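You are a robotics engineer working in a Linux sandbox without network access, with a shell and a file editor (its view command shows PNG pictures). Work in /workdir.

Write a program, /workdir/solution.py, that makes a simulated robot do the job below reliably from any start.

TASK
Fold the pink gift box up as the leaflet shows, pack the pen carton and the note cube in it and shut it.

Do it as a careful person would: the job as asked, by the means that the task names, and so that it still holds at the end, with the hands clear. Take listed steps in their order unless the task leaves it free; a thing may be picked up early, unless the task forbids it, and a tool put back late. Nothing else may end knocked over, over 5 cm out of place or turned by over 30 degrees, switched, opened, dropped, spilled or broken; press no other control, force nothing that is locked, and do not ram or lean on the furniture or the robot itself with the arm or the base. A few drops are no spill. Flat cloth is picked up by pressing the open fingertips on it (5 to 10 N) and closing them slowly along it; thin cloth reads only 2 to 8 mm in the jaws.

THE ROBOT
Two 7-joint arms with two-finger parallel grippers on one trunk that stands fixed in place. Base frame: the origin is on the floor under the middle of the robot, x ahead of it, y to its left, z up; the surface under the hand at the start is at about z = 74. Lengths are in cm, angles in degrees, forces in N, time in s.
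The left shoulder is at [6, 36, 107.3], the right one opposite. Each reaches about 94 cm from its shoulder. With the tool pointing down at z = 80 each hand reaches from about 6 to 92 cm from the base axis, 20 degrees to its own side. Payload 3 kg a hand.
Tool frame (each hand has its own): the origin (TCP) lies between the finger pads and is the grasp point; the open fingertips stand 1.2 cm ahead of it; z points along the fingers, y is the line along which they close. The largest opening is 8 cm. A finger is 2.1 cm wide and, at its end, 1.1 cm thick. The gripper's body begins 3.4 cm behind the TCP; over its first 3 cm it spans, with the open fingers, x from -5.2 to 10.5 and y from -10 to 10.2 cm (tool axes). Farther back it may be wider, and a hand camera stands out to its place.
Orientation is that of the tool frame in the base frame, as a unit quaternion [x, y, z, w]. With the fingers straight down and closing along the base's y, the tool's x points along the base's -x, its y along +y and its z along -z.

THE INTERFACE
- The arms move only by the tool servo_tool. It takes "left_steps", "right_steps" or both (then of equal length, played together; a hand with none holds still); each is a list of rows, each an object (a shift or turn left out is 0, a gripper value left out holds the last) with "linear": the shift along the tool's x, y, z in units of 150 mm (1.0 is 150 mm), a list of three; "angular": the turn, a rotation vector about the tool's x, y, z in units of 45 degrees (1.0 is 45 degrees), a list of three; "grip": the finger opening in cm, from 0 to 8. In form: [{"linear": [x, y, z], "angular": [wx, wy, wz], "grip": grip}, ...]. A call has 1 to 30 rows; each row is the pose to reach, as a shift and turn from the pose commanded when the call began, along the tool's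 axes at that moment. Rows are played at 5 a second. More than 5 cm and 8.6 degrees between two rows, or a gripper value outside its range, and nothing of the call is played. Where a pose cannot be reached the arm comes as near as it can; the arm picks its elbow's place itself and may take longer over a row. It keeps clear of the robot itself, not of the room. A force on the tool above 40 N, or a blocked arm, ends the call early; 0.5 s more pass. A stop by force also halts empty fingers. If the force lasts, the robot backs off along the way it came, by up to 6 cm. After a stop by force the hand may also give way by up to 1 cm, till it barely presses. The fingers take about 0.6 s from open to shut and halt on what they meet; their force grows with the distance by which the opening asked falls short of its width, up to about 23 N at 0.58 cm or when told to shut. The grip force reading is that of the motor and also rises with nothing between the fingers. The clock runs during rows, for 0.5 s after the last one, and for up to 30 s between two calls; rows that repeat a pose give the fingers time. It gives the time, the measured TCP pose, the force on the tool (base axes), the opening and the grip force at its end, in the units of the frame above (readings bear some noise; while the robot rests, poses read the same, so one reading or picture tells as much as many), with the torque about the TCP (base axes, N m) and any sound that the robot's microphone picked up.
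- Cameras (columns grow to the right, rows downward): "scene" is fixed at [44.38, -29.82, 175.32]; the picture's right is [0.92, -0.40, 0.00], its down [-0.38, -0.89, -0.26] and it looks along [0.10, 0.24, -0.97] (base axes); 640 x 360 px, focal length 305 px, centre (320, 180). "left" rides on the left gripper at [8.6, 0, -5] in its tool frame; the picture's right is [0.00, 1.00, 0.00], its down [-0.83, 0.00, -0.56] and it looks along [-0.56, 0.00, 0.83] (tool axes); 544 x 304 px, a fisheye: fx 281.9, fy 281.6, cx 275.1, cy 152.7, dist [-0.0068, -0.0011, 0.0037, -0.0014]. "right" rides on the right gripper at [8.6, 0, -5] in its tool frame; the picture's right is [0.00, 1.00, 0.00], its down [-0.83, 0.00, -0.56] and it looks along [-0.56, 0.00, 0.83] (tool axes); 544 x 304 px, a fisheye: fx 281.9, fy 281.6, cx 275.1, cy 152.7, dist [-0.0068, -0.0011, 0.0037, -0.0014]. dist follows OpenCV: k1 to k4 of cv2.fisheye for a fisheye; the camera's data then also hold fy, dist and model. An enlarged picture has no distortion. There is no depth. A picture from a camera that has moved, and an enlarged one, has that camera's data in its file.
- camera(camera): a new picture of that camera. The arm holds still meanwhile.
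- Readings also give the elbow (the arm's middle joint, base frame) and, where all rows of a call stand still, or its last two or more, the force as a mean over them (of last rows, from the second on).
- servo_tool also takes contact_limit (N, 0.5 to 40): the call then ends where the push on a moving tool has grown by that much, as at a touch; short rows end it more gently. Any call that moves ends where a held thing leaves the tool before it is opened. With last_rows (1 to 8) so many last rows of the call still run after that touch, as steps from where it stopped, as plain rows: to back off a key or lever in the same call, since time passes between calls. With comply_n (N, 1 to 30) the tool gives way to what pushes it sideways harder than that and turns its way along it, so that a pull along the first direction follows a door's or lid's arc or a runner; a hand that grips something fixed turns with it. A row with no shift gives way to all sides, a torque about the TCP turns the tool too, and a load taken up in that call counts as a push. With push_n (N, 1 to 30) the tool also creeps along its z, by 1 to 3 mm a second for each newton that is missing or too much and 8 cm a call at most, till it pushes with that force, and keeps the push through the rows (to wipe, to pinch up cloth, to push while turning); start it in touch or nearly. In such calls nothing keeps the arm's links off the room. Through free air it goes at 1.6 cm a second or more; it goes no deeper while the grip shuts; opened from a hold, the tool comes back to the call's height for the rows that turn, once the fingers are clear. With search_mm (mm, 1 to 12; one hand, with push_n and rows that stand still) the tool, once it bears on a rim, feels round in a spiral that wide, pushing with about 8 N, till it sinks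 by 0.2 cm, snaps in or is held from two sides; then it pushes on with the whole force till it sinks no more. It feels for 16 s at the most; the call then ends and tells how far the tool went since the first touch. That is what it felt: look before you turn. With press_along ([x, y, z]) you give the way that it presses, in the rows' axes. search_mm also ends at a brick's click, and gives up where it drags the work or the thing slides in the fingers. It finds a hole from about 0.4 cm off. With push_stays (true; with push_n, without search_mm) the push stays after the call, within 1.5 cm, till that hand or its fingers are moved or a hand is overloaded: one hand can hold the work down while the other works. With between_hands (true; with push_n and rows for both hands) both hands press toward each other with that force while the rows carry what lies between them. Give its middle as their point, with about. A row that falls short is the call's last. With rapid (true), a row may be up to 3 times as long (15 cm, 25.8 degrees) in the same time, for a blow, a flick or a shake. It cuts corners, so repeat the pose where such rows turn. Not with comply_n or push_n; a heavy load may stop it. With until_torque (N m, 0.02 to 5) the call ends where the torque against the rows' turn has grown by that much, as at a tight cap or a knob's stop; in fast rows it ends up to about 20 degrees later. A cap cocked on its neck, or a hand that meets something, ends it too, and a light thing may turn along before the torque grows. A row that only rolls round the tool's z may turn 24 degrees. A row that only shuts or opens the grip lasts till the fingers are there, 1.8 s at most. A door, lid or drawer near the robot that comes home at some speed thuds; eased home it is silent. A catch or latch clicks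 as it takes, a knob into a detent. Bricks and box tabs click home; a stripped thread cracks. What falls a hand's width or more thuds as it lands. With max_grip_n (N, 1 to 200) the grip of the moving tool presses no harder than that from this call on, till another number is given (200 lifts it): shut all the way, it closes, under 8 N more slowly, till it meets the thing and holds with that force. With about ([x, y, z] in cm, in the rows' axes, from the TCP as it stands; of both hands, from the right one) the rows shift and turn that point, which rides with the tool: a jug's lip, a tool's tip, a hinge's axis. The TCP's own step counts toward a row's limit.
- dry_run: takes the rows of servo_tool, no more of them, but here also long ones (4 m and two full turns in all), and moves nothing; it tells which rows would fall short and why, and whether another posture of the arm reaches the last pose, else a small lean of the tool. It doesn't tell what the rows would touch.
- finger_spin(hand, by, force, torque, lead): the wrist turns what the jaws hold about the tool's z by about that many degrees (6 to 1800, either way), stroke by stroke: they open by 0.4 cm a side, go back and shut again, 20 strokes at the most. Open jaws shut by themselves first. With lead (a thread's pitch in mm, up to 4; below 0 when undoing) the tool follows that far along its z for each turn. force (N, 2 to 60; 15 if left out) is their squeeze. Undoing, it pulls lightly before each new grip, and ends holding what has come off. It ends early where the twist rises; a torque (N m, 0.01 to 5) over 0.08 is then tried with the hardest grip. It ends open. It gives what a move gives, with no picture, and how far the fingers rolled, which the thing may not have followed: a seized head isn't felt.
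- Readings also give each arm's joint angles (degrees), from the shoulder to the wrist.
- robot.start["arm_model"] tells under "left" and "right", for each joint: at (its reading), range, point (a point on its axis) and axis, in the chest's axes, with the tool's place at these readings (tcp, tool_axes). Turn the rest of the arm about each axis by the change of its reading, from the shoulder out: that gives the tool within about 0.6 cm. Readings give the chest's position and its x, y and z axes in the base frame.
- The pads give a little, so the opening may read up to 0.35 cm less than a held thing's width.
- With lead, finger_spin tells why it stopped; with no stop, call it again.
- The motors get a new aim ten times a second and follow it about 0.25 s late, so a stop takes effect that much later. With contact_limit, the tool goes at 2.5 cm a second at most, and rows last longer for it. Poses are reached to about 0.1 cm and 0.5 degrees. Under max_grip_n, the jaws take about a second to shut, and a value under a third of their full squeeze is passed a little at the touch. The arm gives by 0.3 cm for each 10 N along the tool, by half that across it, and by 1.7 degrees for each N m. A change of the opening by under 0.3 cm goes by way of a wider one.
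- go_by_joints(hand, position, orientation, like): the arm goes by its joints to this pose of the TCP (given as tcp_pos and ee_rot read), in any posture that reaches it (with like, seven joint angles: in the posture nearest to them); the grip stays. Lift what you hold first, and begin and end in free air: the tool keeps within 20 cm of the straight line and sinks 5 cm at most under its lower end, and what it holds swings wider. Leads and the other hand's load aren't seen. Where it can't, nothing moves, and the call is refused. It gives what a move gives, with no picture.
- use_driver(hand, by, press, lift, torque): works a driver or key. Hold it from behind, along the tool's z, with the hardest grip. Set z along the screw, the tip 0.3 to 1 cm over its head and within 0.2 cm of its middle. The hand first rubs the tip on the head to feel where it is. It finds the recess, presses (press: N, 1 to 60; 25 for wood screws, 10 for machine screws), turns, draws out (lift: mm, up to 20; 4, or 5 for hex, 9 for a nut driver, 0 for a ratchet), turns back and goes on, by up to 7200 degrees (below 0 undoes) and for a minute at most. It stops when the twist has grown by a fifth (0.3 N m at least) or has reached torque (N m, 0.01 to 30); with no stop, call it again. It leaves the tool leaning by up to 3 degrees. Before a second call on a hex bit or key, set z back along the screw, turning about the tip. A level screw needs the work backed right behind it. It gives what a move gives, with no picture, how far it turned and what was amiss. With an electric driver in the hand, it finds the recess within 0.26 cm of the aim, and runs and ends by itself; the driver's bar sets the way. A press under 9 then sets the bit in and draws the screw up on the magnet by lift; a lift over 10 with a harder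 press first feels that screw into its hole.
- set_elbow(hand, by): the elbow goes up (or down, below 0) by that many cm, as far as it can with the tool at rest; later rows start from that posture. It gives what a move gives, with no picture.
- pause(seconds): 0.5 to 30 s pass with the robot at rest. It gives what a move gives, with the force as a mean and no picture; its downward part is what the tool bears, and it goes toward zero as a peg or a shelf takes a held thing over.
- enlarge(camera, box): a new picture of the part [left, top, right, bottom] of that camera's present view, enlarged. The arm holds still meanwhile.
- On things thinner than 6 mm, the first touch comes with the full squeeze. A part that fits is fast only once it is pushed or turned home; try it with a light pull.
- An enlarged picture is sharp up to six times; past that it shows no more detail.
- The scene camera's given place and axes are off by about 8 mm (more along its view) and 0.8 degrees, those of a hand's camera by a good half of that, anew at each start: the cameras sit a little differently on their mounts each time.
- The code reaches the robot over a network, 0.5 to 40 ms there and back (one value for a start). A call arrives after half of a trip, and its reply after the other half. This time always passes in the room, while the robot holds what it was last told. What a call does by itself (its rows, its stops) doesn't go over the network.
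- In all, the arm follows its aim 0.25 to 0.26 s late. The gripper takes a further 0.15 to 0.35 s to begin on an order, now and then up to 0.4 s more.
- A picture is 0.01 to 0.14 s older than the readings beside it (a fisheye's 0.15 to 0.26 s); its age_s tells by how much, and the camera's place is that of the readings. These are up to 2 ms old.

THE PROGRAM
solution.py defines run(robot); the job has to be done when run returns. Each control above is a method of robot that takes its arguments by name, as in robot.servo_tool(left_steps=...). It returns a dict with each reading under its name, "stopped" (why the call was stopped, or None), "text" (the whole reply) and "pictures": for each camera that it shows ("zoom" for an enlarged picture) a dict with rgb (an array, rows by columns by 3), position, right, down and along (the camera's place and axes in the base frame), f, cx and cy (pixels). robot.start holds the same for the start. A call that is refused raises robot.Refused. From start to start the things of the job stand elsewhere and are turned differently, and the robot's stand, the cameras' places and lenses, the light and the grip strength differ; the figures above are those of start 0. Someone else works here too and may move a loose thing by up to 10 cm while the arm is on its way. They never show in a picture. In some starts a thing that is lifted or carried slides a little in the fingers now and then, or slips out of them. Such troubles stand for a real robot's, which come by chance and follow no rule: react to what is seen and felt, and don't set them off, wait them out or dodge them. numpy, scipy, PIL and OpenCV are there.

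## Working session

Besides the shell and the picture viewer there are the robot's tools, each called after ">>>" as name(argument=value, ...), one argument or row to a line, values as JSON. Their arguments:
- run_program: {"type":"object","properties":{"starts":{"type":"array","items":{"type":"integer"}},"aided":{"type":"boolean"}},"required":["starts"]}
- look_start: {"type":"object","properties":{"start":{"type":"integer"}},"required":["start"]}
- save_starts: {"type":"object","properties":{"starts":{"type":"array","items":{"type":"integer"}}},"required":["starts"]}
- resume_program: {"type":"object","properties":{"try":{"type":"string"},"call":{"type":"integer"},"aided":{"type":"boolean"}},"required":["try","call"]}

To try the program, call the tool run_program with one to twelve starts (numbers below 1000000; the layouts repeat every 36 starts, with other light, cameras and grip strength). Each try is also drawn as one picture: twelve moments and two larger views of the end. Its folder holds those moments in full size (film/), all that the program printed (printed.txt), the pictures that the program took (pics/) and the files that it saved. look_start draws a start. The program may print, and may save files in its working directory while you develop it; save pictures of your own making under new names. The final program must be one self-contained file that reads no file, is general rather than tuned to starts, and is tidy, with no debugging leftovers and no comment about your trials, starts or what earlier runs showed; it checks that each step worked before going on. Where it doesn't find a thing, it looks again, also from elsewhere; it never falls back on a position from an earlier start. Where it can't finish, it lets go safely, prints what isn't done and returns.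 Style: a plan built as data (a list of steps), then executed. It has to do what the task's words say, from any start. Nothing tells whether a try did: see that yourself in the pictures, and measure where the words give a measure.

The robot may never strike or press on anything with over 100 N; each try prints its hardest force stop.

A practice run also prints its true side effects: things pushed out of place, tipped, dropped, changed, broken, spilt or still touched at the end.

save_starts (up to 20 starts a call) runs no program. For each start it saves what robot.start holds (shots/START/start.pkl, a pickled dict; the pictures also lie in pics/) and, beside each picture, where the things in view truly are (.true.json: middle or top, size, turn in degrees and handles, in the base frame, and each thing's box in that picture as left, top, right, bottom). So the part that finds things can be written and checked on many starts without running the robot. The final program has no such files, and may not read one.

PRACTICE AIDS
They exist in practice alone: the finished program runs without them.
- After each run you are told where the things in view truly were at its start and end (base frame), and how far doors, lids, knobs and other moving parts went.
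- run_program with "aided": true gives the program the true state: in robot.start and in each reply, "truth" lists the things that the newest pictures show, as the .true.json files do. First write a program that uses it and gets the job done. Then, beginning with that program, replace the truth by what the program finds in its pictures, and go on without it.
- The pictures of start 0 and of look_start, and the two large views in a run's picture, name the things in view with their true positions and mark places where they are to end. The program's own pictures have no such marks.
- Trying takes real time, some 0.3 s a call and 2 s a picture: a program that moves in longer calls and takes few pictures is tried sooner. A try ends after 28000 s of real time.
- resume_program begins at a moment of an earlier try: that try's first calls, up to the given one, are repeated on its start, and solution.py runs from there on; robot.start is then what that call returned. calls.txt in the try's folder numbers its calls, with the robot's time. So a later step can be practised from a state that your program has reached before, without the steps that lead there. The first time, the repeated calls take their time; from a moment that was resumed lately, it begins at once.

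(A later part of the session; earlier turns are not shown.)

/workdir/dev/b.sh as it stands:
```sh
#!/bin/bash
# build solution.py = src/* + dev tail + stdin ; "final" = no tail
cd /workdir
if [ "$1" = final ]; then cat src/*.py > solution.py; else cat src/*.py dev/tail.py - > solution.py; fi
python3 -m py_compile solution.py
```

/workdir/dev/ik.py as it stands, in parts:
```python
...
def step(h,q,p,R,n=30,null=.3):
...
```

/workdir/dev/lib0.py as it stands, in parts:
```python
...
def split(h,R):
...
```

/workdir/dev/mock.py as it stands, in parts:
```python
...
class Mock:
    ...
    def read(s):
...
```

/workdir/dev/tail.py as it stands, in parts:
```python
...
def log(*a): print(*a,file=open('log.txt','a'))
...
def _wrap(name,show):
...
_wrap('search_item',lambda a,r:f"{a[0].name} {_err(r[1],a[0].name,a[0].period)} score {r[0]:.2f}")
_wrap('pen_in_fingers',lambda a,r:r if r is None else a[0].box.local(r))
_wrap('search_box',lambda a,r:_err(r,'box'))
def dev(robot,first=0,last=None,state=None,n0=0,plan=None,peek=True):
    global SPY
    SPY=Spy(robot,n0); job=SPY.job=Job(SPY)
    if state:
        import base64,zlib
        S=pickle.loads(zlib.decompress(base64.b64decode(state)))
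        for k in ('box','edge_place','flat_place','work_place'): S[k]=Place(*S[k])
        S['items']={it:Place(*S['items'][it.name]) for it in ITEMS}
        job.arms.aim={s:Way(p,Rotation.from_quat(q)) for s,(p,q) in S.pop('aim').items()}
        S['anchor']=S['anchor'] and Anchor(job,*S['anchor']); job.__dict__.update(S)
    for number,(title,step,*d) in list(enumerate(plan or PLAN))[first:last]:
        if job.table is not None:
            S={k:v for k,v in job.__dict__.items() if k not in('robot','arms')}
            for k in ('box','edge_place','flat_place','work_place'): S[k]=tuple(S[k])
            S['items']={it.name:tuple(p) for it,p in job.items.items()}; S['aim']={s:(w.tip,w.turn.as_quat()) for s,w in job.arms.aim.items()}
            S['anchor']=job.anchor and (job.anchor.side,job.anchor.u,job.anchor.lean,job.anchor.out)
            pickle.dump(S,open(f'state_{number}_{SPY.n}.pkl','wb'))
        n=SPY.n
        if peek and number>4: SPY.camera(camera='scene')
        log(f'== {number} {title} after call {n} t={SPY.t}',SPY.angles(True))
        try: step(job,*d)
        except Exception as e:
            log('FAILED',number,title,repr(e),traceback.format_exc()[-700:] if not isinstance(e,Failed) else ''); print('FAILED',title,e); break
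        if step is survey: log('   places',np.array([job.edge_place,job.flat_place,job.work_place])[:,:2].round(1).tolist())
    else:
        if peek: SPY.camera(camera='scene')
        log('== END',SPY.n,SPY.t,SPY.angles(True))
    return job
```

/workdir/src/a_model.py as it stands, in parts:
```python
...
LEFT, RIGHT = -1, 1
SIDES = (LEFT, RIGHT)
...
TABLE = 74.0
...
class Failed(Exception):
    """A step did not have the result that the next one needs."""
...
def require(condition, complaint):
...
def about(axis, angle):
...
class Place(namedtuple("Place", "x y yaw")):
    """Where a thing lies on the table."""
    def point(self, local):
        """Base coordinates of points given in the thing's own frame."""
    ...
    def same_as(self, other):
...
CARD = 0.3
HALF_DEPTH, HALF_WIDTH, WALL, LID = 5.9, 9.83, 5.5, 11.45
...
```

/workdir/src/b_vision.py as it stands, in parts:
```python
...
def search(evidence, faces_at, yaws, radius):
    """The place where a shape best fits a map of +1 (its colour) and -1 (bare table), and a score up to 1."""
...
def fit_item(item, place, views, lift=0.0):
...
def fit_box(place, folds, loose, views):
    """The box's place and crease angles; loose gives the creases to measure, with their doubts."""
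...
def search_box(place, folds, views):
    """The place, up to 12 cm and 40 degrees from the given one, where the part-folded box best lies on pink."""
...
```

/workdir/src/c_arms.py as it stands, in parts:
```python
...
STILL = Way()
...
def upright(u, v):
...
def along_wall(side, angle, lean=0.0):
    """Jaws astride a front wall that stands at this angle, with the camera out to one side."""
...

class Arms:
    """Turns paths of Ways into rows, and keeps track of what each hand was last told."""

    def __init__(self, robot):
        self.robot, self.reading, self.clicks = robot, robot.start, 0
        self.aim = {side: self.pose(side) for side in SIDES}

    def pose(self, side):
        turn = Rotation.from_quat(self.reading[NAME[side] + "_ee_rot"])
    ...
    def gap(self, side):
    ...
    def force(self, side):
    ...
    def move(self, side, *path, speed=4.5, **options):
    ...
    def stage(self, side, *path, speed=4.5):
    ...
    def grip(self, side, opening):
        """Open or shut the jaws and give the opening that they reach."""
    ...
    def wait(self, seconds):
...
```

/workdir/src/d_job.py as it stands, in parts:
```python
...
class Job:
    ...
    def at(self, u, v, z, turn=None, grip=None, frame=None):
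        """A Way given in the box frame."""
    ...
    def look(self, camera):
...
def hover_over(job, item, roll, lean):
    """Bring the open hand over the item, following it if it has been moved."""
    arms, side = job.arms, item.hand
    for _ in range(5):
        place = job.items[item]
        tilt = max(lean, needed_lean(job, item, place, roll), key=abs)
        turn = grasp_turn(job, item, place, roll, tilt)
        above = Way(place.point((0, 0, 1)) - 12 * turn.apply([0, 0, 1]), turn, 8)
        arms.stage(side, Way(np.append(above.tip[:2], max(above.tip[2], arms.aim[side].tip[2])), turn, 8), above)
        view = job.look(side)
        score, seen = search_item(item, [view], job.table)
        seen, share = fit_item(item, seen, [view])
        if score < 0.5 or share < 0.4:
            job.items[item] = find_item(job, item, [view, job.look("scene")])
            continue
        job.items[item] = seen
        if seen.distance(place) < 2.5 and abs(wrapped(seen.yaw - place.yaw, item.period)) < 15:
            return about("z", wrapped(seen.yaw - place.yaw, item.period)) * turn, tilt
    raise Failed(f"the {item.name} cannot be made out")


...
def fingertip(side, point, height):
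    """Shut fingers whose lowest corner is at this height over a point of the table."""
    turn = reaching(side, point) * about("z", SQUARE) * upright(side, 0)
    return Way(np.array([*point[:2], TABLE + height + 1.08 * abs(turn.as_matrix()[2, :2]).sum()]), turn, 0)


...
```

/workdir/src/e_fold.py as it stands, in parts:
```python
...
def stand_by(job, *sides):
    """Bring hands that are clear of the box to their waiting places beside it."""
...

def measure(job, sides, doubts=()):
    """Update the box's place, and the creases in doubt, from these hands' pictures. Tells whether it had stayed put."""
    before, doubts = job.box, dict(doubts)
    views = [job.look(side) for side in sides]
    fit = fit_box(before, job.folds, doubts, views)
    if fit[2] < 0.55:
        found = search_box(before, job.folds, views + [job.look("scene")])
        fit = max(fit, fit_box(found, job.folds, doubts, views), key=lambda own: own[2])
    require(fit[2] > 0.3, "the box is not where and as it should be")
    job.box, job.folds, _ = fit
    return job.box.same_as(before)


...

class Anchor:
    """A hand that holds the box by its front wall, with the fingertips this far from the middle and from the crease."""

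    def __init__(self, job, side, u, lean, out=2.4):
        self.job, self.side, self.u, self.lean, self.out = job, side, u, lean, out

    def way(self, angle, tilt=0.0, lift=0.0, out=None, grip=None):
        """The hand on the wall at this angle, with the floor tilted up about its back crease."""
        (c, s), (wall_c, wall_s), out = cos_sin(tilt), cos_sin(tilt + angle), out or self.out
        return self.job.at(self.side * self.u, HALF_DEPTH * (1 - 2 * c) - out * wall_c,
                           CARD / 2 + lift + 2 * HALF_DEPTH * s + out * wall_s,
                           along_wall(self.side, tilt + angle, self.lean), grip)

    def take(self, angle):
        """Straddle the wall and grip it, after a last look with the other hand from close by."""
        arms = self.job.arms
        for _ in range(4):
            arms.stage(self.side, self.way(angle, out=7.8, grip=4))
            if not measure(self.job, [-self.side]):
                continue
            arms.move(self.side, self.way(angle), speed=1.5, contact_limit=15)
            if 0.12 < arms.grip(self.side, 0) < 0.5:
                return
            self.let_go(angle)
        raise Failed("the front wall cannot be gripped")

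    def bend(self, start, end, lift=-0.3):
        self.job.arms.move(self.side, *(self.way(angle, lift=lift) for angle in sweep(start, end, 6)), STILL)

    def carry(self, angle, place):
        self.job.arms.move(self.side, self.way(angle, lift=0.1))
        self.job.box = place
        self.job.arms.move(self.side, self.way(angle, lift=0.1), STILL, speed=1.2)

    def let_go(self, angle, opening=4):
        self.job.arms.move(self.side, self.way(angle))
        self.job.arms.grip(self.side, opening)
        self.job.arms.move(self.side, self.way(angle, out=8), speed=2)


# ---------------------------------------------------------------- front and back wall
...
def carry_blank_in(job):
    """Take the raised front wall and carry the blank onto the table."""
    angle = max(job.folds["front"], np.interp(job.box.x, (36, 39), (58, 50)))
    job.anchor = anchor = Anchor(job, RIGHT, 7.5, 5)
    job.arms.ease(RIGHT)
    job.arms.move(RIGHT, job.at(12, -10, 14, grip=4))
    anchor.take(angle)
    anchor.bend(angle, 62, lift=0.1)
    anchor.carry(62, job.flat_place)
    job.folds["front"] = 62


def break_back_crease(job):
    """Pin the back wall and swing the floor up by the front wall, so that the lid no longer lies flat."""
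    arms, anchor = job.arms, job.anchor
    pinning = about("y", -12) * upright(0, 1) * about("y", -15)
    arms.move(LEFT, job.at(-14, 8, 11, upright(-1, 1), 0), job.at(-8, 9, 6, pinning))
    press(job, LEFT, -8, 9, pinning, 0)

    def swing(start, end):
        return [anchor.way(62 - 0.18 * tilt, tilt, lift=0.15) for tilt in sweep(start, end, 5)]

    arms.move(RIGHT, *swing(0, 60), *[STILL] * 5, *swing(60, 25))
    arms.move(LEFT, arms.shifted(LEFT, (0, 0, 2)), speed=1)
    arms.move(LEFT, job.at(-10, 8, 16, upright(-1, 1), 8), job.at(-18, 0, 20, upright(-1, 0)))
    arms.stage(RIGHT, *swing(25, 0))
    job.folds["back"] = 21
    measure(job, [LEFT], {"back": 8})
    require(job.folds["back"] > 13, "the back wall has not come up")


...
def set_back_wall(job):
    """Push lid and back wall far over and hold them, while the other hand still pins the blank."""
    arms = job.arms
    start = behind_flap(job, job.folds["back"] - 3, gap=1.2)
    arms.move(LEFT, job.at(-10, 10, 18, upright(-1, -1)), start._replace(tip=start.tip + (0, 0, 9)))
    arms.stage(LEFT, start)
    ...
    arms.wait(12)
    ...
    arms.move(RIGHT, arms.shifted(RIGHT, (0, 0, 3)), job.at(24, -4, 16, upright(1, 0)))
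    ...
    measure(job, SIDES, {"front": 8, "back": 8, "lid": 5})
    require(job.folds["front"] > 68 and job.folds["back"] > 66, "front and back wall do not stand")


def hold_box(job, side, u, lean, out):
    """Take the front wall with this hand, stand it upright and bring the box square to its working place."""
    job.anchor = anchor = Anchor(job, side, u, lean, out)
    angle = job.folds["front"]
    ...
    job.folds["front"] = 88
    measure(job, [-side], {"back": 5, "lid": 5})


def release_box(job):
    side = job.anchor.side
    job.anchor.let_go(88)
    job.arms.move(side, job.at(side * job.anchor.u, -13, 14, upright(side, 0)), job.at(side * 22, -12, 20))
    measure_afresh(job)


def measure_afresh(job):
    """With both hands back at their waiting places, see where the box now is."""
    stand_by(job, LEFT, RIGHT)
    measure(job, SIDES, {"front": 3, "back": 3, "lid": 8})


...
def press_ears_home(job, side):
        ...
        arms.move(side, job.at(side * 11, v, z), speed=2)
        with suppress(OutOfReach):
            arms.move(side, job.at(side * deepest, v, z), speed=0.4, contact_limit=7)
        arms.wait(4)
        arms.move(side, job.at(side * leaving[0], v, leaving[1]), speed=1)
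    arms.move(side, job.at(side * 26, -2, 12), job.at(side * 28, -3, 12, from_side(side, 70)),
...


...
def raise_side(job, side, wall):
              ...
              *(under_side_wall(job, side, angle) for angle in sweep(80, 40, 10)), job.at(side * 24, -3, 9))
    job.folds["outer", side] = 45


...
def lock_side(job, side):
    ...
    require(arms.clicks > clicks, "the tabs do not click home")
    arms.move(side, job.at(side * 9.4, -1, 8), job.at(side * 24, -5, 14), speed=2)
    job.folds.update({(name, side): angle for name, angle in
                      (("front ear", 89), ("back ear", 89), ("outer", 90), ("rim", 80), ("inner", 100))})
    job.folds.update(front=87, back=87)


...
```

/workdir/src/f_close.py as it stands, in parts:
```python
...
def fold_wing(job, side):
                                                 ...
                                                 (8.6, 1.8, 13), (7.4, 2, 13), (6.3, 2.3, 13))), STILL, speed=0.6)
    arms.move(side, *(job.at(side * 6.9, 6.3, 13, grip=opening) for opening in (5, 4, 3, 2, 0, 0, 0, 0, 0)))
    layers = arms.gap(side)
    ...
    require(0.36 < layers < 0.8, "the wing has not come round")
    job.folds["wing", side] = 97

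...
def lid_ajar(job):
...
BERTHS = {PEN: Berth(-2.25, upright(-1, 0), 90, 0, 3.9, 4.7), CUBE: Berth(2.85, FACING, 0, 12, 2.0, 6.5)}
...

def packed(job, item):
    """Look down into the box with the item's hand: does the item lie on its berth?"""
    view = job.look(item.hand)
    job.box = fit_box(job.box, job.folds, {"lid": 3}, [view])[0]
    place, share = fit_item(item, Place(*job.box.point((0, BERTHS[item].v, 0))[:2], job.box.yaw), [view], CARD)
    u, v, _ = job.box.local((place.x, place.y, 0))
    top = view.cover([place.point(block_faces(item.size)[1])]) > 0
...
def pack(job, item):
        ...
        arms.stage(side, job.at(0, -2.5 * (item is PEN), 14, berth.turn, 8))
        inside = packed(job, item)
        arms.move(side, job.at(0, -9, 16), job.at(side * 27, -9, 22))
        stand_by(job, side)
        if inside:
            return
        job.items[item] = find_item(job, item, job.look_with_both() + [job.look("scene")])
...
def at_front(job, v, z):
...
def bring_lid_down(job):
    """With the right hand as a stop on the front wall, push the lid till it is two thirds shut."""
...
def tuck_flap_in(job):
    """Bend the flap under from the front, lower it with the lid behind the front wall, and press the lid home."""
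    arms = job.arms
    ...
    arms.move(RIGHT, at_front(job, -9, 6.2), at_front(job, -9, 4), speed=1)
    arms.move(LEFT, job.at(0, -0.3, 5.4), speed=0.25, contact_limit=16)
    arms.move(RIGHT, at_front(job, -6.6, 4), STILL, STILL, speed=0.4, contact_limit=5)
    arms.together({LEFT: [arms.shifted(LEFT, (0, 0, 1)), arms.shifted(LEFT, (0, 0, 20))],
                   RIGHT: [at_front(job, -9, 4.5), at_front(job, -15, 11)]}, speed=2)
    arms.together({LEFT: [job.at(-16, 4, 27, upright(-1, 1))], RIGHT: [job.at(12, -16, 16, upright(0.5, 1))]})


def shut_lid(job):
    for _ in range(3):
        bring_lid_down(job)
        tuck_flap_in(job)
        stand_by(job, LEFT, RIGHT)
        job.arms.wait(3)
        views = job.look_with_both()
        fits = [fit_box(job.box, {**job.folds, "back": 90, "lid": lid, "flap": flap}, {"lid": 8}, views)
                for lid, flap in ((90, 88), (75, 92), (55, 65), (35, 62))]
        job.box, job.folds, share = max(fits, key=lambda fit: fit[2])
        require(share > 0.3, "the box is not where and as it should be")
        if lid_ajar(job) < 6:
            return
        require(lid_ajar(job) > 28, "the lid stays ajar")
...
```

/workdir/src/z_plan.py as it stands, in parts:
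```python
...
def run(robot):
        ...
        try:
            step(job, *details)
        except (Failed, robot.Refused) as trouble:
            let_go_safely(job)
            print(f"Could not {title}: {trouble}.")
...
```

View /workdir/runs/071_start8/film.png

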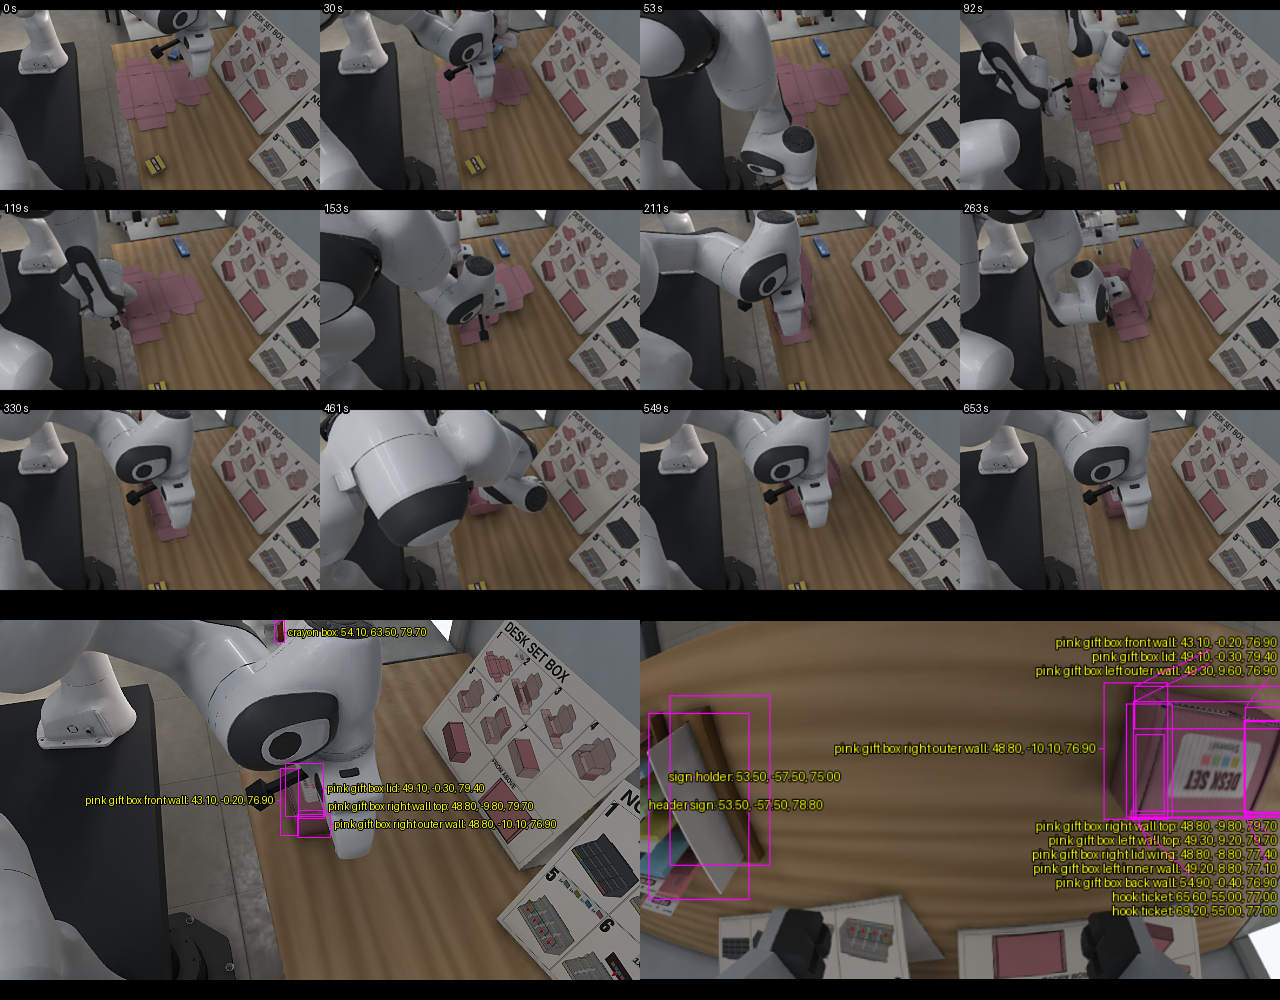

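```bash
cd /workdir; python3 - <<'E'
def sub(s,a,b):
    assert s.count(a)==1,(s.count(a),a); return s.replace(a,b)
p='src/e_fold.py'; s=open(p).read()
old=s[s.index('def measure(job, sides'):s.index('class Anchor')]
new='''def measure(job, sides, doubts=(), otherwise=()):
    """Update the box's place, and the creases in doubt, from these hands' pictures. Tells whether it had stayed put.

    otherwise lists crease angles that the box may have in place of the expected ones.
    """
    before, views = job.box, [job.look(side) for side in sides]

    def best_fit(*places):
        fits = [fit_box(place, {**job.folds, **folds}, dict(doubts), views) for place in places for folds in ({}, *otherwise)]
        return max(fits, key=lambda fit: fit[2])

    fit = best_fit(before)
    if fit[2] < 0.55 and not job.anchor:
        fit = best_fit(before, search_box(before, job.folds, views + [job.look("scene")]))
    require(fit[2] > 0.3, "the box is not where and as it should be")
    job.box, job.folds, _ = fit
    return job.box.same_as(before)


def press(job, side, u, v, turn, opening):
    """Pin the card to the table with both fingertips."""
    arms = job.arms
    touching = CARD + abs(turn.as_matrix()[2]) @ (1.05, opening / 2 + 1.1, 0)
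    arms.stage(side, job.at(u, v, 4, turn, opening), job.at(u, v, touching + 1))
    for depth in (0.7, 0.9, 1.1):
        arms.move(side, job.at(u, v, touching - depth), STILL, speed=0.4)
        if arms.force(side)[2] > 12:
            return
    raise Failed("the fingertips found nothing to press on")


'''
s=s.replace(old,new)
s=sub(s,'''        self.job, self.side, self.u, self.lean, self.out = job, side, u, lean, out
''','''        self.job, self.side, self.u, self.lean, self.out = job, side, u, lean, out
        self.frame = job.box
''')
s=sub(s,'along_wall(self.side, tilt + angle, self.lean), grip)','along_wall(self.side, tilt + angle, self.lean), grip, self.frame)')
s=sub(s,'''            arms.stage(self.side, self.way(angle, out=7.8, grip=4))
''','''            self.frame = self.job.box
            arms.stage(self.side, self.way(angle, out=7.8, grip=4))
''')
s=sub(s,'''            arms.move(self.side, self.way(angle), speed=1.5, contact_limit=15)
            if 0.12 < arms.grip(self.side, 0) < 0.5:
                return
''','''            self.frame = self.job.box
            arms.move(self.side, self.way(angle), speed=1.5, contact_limit=15)
            arms.grip(self.side, 0)
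            if self.holds():
                self.job.anchor = self
                return
''')
s=sub(s,'''    def bend(self''','''    def holds(self):
        return 0.12 < self.job.arms.gap(self.side) < 0.5

    def bend(self''')
s=sub(s,'''        self.job.box = place
''','''        self.job.box = self.frame = place
''')
s=sub(s,'''        self.job.arms.move(self.side, self.way(angle, out=8), speed=2)
''','''        self.job.arms.move(self.side, self.way(angle, out=8), speed=2)
        self.job.anchor = None
''')
s=sub(s,'job.anchor = anchor = Anchor(job, RIGHT, 7.5, 5)','anchor = Anchor(job, RIGHT, 7.5, 11)')
s=sub(s,'job.anchor = anchor = Anchor(job, side, u, lean, out)','anchor = Anchor(job, side, u, lean, out)')
s=sub(s,'about("y", -12) * upright(0, 1)','about("y", -16) * upright(0, 1)')
s=sub(s,'''    arms.move(RIGHT, *swing(0, 60), *[STILL] * 5, *swing(60, 25))
''','''    with suppress(OutOfReach):
        arms.move(RIGHT, *swing(0, 60), *[STILL] * 3)
    arms.move(RIGHT, *swing(50, 25))
''')
s=sub(s,'''    measure(job, [-side], {"back": 5, "lid": 5})''','''    measure(job, [-side], {"back": 4})''')
s=sub(s,'''    side = job.anchor.side
    job.anchor.let_go(88)
    job.arms.move(side, job.at(side * job.anchor.u, -13, 14, upright(side, 0)), job.at(side * 22, -12, 20))
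''','''    anchor, side = job.anchor, job.anchor.side
    anchor.let_go(88)
    job.arms.move(side, job.at(side * anchor.u, -13, 14, upright(side, 0)), job.at(side * 22, -12, 20))
''')
s=sub(s,'{"front": 3, "back": 3, "lid": 8}','{"back": 3, "lid": 8}')
s=sub(s,'''    require(job.folds["front"] > 68 and job.folds["back"] > 66, "front and back wall do not stand")
''','''    require(job.folds["front"] > 68 and job.folds["back"] > 66, "front and back wall do not stand")
    job.folds["front"] = 82
''')
s=sub(s,'''    job.folds["outer", side] = 45
''','''    job.folds["outer", side] = 37
    measure(job, [side], {("outer", side): 8}, [{("outer", side): angle} for angle in (0, 18)])
    require(job.folds["outer", side] > 25, "the side wall has not come up")
''')
s=sub(s,'''    arms.move(side, job.at(side * 9.4, -1, 8), job.at(side * 24, -5, 14), speed=2)
''','''    arms.move(side, job.at(side * 9.4, -1, 8), job.at(side * 24, -5, 14), speed=2)
    stand_by(job, side)
''')
s=sub(s,'''    job.folds.update(front=87, back=87)
''','''    job.folds.update(front=87, back=87, lid=4)
    measure(job, [side], {"back": 3})
''')
open(p,'w').write(s)

p='src/f_close.py'; s=open(p).read()
s=sub(s,'(5, 4, 3, 2, 0, 0, 0, 0, 0)','(5, 4, 3, 2, 0, 0, 0, 0, 0, 0)')
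s=sub(s,'''job.folds["wing", side] = 97''','''job.folds["wing", side] = 95''')
s=sub(s,'''def packed(job, item):
    """Look down into the box with the item's hand: does the item lie on its berth?"""
    view = job.look(item.hand)
    job.box = fit_box(job.box, job.folds, {"lid": 3}, [view])[0]
    place, share = fit_item(item, Place(*job.box.point((0, BERTHS[item].v, 0))[:2], job.box.yaw), [view], CARD)
''','''def packed(job, item, view):
    """Does this picture from above show the item on its berth?"""
    place, _ = fit_item(item, Place(*job.box.point((0, BERTHS[item].v, 0))[:2], job.box.yaw), [view], CARD)
''')
s=sub(s,'''        inside = packed(job, item)
''','''        view = job.look(side)
''')
s=sub(s,'''        stand_by(job, side)
        if inside:
''','''        measure_afresh(job)
        if packed(job, item, view):
''')
s=sub(s,'''    """Bend the flap under from the front, lower it with the lid behind the front wall, and press the lid home."""''',
'''    """Bend the flap under from the front, lower it behind the front wall, and press the lid. Tells whether it went home."""''')
s=sub(s,'''    arms.move(RIGHT, at_front(job, -6.6, 4), STILL''','''    home = arms.pose(LEFT).tip[2] - TABLE < 6.2
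    arms.move(RIGHT, at_front(job, -6.6, 4), STILL''')
s=sub(s,'''RIGHT: [job.at(12, -16, 16, upright(0.5, 1))]})
''','''RIGHT: [job.at(12, -16, 16, upright(0.5, 1))]})
    return home
''')
old=s[s.index('def shut_lid'):]
new='''def shut_lid(job):
    for _ in range(3):
        bring_lid_down(job)
        home = tuck_flap_in(job)
        stand_by(job, LEFT, RIGHT)
        job.arms.wait(3)
        job.folds.update(back=90, lid=90, flap=88)
        measure(job, SIDES, {"lid": 4}, [{"lid": lid, "flap": flap} for lid, flap in ((75, 92), (55, 65), (35, 62))])
        if home and lid_ajar(job) < 12:
            return
        require(lid_ajar(job) > 28, "the lid stays ajar")
    raise Failed("the tuck flap does not go in")
'''
s=s.replace(old,new)
open(p,'w').write(s)
p='src/z_plan.py'; s=open(p).read()
s=sub(s,'''            step(job, *details)
''','''            step(job, *details)
            require(job.anchor is None or job.anchor.holds(), "the front wall has slipped from the fingers")
''')
open(p,'w').write(s)
p='dev/tail.py'; s=open(p).read()
s=sub(s,"S['anchor']=S['anchor'] and Anchor(job,*S['anchor']); job.__dict__.update(S)","A=S.pop('anchor'); job.__dict__.update(S)\n        if A:\n            job.anchor=Anchor(job,*A[:4])\n            if len(A)>4: job.anchor.frame=Place(*A[4])")
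s=sub(s,"job.anchor.lean,job.anchor.out)","job.anchor.lean,job.anchor.out,tuple(job.anchor.frame))")
s=sub(s,"_wrap('pen_in_fingers'","_wrap('packed',lambda a,r:r)\n_wrap('pen_in_fingers'")
open(p,'w').write(s)
E
sed -n '/== 31 /,$p' runs/071_start8/log.txt | cut -c1-200; sed -n '/== 29 /,/== 31/p' runs/071_start8/log.txt | cut -c1-200
echo "def run(robot): dev(robot,peek=False)" | dev/b.sh
```

```text
== 31 shut the lid after call 283 t=607.5 box(49.5, 0.4, -90.0, 0) lbe=90 lfe=90 liw=98 llw=92 low=90 lwt=81 rbe=90 rfe=90 riw=98 rlw=94 row=90 rwt=81
  #284 l(0.1,15.7,25.2) g0.0 r(-0.1,-13.0,9.1) g4.0 
  #285 l(0.0,15.9,12.2) g0.0 r(-0.1,-8.1,6.4) g4.0 
  #286 r(-0.0,-6.2,6.0) F[-1 -2 6] g4.0 box(50.1, 0.3, -91.0, 0) fw=91
  #287 l(-0.0,2.1,9.1) F[-2 1 3] g0.0 [rF[-1 -2 4]] bw=91 l=48
  #288 r(-0.0,-11.9,12.9) g4.0 
    fit_box [49.9 0 -91.1] err [0 -0.2 -0.1] share 0.82 {'lid': 49, 'flap': 50}
  #290 [lF[0 3 6]] r(0.1,-5.4,9.3) F[-1 -4 0] g4.0 l=45 tf=102
  #291 l(-0.1,0.4,7.6) F[0 6 4] g0.0 r(0.0,-5.9,6.5) F[0 -5 8] g4.0 box(49.2, -0.2, -91.0, 0) l=68 tf=122
  #292 r(0.1,-8.9,3.9) g4.0 l=71 tf=104
  #293 l(0.0,-0.2,5.9) F[-2 0 12] g0.0 fw=89 l=91 tf=89
  #294 r(0.1,-7.6,4.0) g3.98 TOUCH 
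  #295 l(-0.1,-0.3,25.7) g0.0 r(0.1,-15.0,10.9) g3.97 
  #296 l(-16.1,3.8,27.6) g0.0 r(12.0,-16.1,16.0) g3.97 
  #297 l(-27.0,-5.1,24.5) g7.96 r(27.0,-5.0,24.2) g7.99 
  #298 l(-27.0,-5.1,24.5) g7.96 
    fit_box [49 -0.1 -91.2] err [0 0.2 -0.2] share 0.94 {'lid': 128}
    fit_box [48.9 -0.1 -91.3] err [-0.1 0.2 -0.3] share 0.96 {'lid': 85}
    fit_box [48.9 -0.1 -91.3] err [-0.1 0.2 -0.3] share 0.87 {'lid': 54}
    fit_box [48.9 -0.1 -91.3] err [-0.1 0.2 -0.3] share 0.84 {'lid': 37}
== END 301 653.3 box(49.0, -0.3, -91.0, 0) bw=91 fw=89 liw=98 llw=92 low=90 lwt=81 l=91 riw=98 rlw=94 row=90 rwt=81 tf=89
== 29 pack the pen carton after call 244 t=544.1 box(49.7, 0.4, -90.0, 0) lbe=90 liw=98 llw=92 low=90 lwt=81 l=-31 rbe=90 riw=98 rlw=94 row=90 rwt=81 tf=49
  #245 l(-29.6,18.9,13.0) g7.99 
    search_item pen carton [69 30 90] err [0.1 0.2 0] score 0.79
    fit_item [68.7 29.8 90.4] err [-0.2 0 0.4] share 0.88
  #247 l(-30.4,19.0,5.0) g7.99 
  #248 l(-30.5,19.0,1.0) g7.99 
  #249 l(-30.5,19.0,1.0) g4.07 
  #250 l(-30.6,19.2,4.6) g4.07 
  #251 l(-0.1,-7.9,8.1) g4.07 
    fit_box [49.6 0.4 -90.5] err [-0.1 0 -0.5] share 0.58 {}
  #253 l(-1.1,-2.0,8.1) g4.07 
  #254 l(-1.0,-2.2,8.0) g4.07 
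    pen_in_fingers [0.13 -2.45 7.63]
  #256 l(-1.1,-2.3,8.0) g4.07 
  #257 l(-1.1,-2.3,4.0) g4.07 TOUCH 
    pen_in_fingers [0 -2.57 3.66]
  #259 l(-1.1,-2.3,4.0) g4.07 
  #260 l(-1.1,-2.3,4.1) g4.64 
  #261 l(-1.2,-2.2,9.0) g4.65 
  #262 l(0.0,-2.5,13.9) g7.96 
    fit_box [48.7 0.8 -96] err [-0.8 0.4 -6] share 0.33 {'lid': -32}
    fit_item [47.1 0.4 -90.2] err [-0.2 0.1 -0.2] share 0.97
  #264 l(-27.0,-8.8,21.9) g7.96 
  #265 l(-27.0,-5.0,24.0) g7.96 
== 30 pack the note cube after call 265 t=578.2 box(49.5, 0.4, -90.0, 0) lbe=90 liw=98 llw=92 low=90 lwt=81 rbe=90 rfe=90 riw=98 rlw=94 row=90 rwt=81 tf=49
  #266 r(40.8,-8.0,12.9) g7.97 
    search_item note cube [39 -39 0] err [0.1 0.3 0] score 0.75
    fit_item [38.9 -39 0.1] err [0 0.3 0.1] share 0.83
  #268 r(40.7,-6.6,4.4) g7.97 
  #269 r(40.7,-6.6,1.2) g7.97 
  #270 r(40.7,-6.6,1.2) g5.02 
  #271 r(40.7,-6.6,4.3) g5.02 
  #272 r(-0.1,-8.2,7.9) g5.02 
    fit_box [49.5 0.6 -90.1] err [0 0.2 -0.1] share 0.75 {}
  #274 r(-0.2,1.7,8.0) g5.02 
  #275 r(0.0,1.8,7.9) g5.02 
  #276 r(0.1,1.7,2.0) g5.02 
  #277 r(0.1,1.7,2.0) F[0 0 3] g6.53 
  #278 r(0.0,1.7,6.9) g6.53 
  #279 r(0.1,0.1,13.9) g8.01 
    fit_box [50.6 0.7 -90] err [1.1 0.3 0] share 0.53 {'lid': -10}
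    fit_item [52.3 0.7 -95.3] err [0.1 0.3 -0.3] share 0.56
  #281 r(27.2,-9.1,22.0) g8.01 
  #282 r(27.3,-5.1,24.2) g8.01 
  #283 r(27.3,-5.1,24.2) g8.01 
== 31 shut the lid after call 283 t=607.5 box(49.5, 0.4, -90.0, 0) lbe=90 lfe=90 liw=98 llw=92 low=90 lwt=81 rbe=90 rfe=90 riw=98 rlw=94 row=90 rwt=81
```

```bash
cd /workdir; python3 - <<'E'
def sub(s,a,b):
    assert s.count(a)==1,(s.count(a),a); return s.replace(a,b)
p='src/c_arms.py'; s=open(p).read()
s=sub(s,'''class Arms:''','''def corner_drop(turn, opening=0.0):
    """How far the fingertips' lowest corner lies below their middle."""
    return abs(turn.as_matrix()[2]) @ (1.05, opening / 2 + 1.1, 0)


class Arms:''')
open(p,'w').write(s)
p='src/d_job.py'; s=open(p).read()
s=sub(s,'1.08 * abs(turn.as_matrix()[2, :2]).sum()','corner_drop(turn)')
open(p,'w').write(s)
p='src/e_fold.py'; s=open(p).read()
s=sub(s,'abs(turn.as_matrix()[2]) @ (1.05, opening / 2 + 1.1, 0)','corner_drop(turn, opening)')
open(p,'w').write(s)
p='src/f_close.py'; s=open(p).read()
s=sub(s,'''    arms.move(LEFT, job.at(0, -0.3, 5.4), speed=0.25, contact_limit=16)
    home = arms.pose(LEFT).tip[2] - TABLE < 6.2
''','''    shut = WALL + CARD / 2 + corner_drop(arms.aim[LEFT].turn)
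    arms.move(LEFT, job.at(0, -0.3, shut - 0.5), speed=0.25, contact_limit=16)
    home = arms.pose(LEFT).tip[2] - TABLE < shut + 0.3
''')
open(p,'w').write(s)
E
echo "def run(robot): dev(robot,peek=False)" | dev/b.sh
cat > dev/s.sh <<'E'
#!/bin/bash
# s.sh N: short summary of the last N tries: warnings, bad fits, state at some steps, failure context
cd /workdir; for d in $(ls -d runs/* | tail -${1:-1}); do echo "$d"; python3 - $d <<'P'
import sys,re
L=open(sys.argv[1]+'/log.txt').read().split('\n'); step=''
fail=[i for i,l in enumerate(L) if l.startswith('FAILED')]
lo=max([i for i,l in enumerate(L) if l.startswith('== ')]) if fail else 10**9
for i,l in enumerate(L):
    if i>=lo: print(l[:330 if l[:1] in '!F' else 170]); continue
    if l.startswith('== '):
        step=l.split()[1]
        if step in('0','4','END'): print(l[:200])
        if step=='29': print('  ',re.findall(r'(?:llw|rlw|tf|\bl)=-?\d+',l))
    elif 'places' in l: print(l)
    elif l.startswith('!') and 'click' not in l: print(step,l[:300])
    elif 'err' in l and 'search' not in l:
        e=[float(x) for x in re.search(r'err \[([^\]]*)',l).group(1).split()]; sh=float(re.search(r'share ([\d.]+)',l).group(1))
        if (max(abs(e[0]),abs(e[1]))>.45 or abs(e[2])>1.6 or sh<.5) and step not in('31',) and "'outer'" not in l: print(step,l[:130])
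    elif l.startswith('  #'):
        F=[abs(float(x)) for m in re.findall(r'F\[([^\]]*)',l) for x in m.split()]
        if F and max(F)>27: print(step,l[:170])
    elif 'packed False' in l or 'pen_in_fingers None' in l: print(step,l)
P
done
E
chmod +x dev/s.sh; dev/s.sh 1
```

```text
runs/071_start8
== 0 look over the table after call 0 t=0 box(44.5, 6.1, -93.0, 0) 
   places [[40.2, 0.0], [43.5, 0.0], [50.0, 0.0]]
== 4 lift the front wall after call 46 t=73.7 box(40.1, 1.1, -90.0, 0) 
25     fit_box [49.9 -0.1 -89.6] err [0 0 0.4] share 0.47 {'back': 95, 'lid': -13}
25     fit_box [49.9 -0.1 -89.7] err [0 0 0.3] share 0.48 {'back': 94, 'lid': -12}
27     fit_box [49.7 0.5 -90.3] err [-0.2 0.5 -0.3] share 0.68 {'lid': -31, 'flap': 50}
   ['llw=92', 'l=-31', 'rlw=94', 'tf=49']
29     fit_box [48.7 0.8 -96] err [-0.8 0.4 -6] share 0.33 {'lid': -32}
30     fit_box [50.6 0.7 -90] err [1.1 0.3 0] share 0.53 {'lid': -10}
== END 301 653.3 box(49.0, -0.3, -91.0, 0) bw=91 fw=89 liw=98 llw=92 low=90 lwt=81 l=91 riw=98 rlw=94 row=90 rwt=81 tf=89
```

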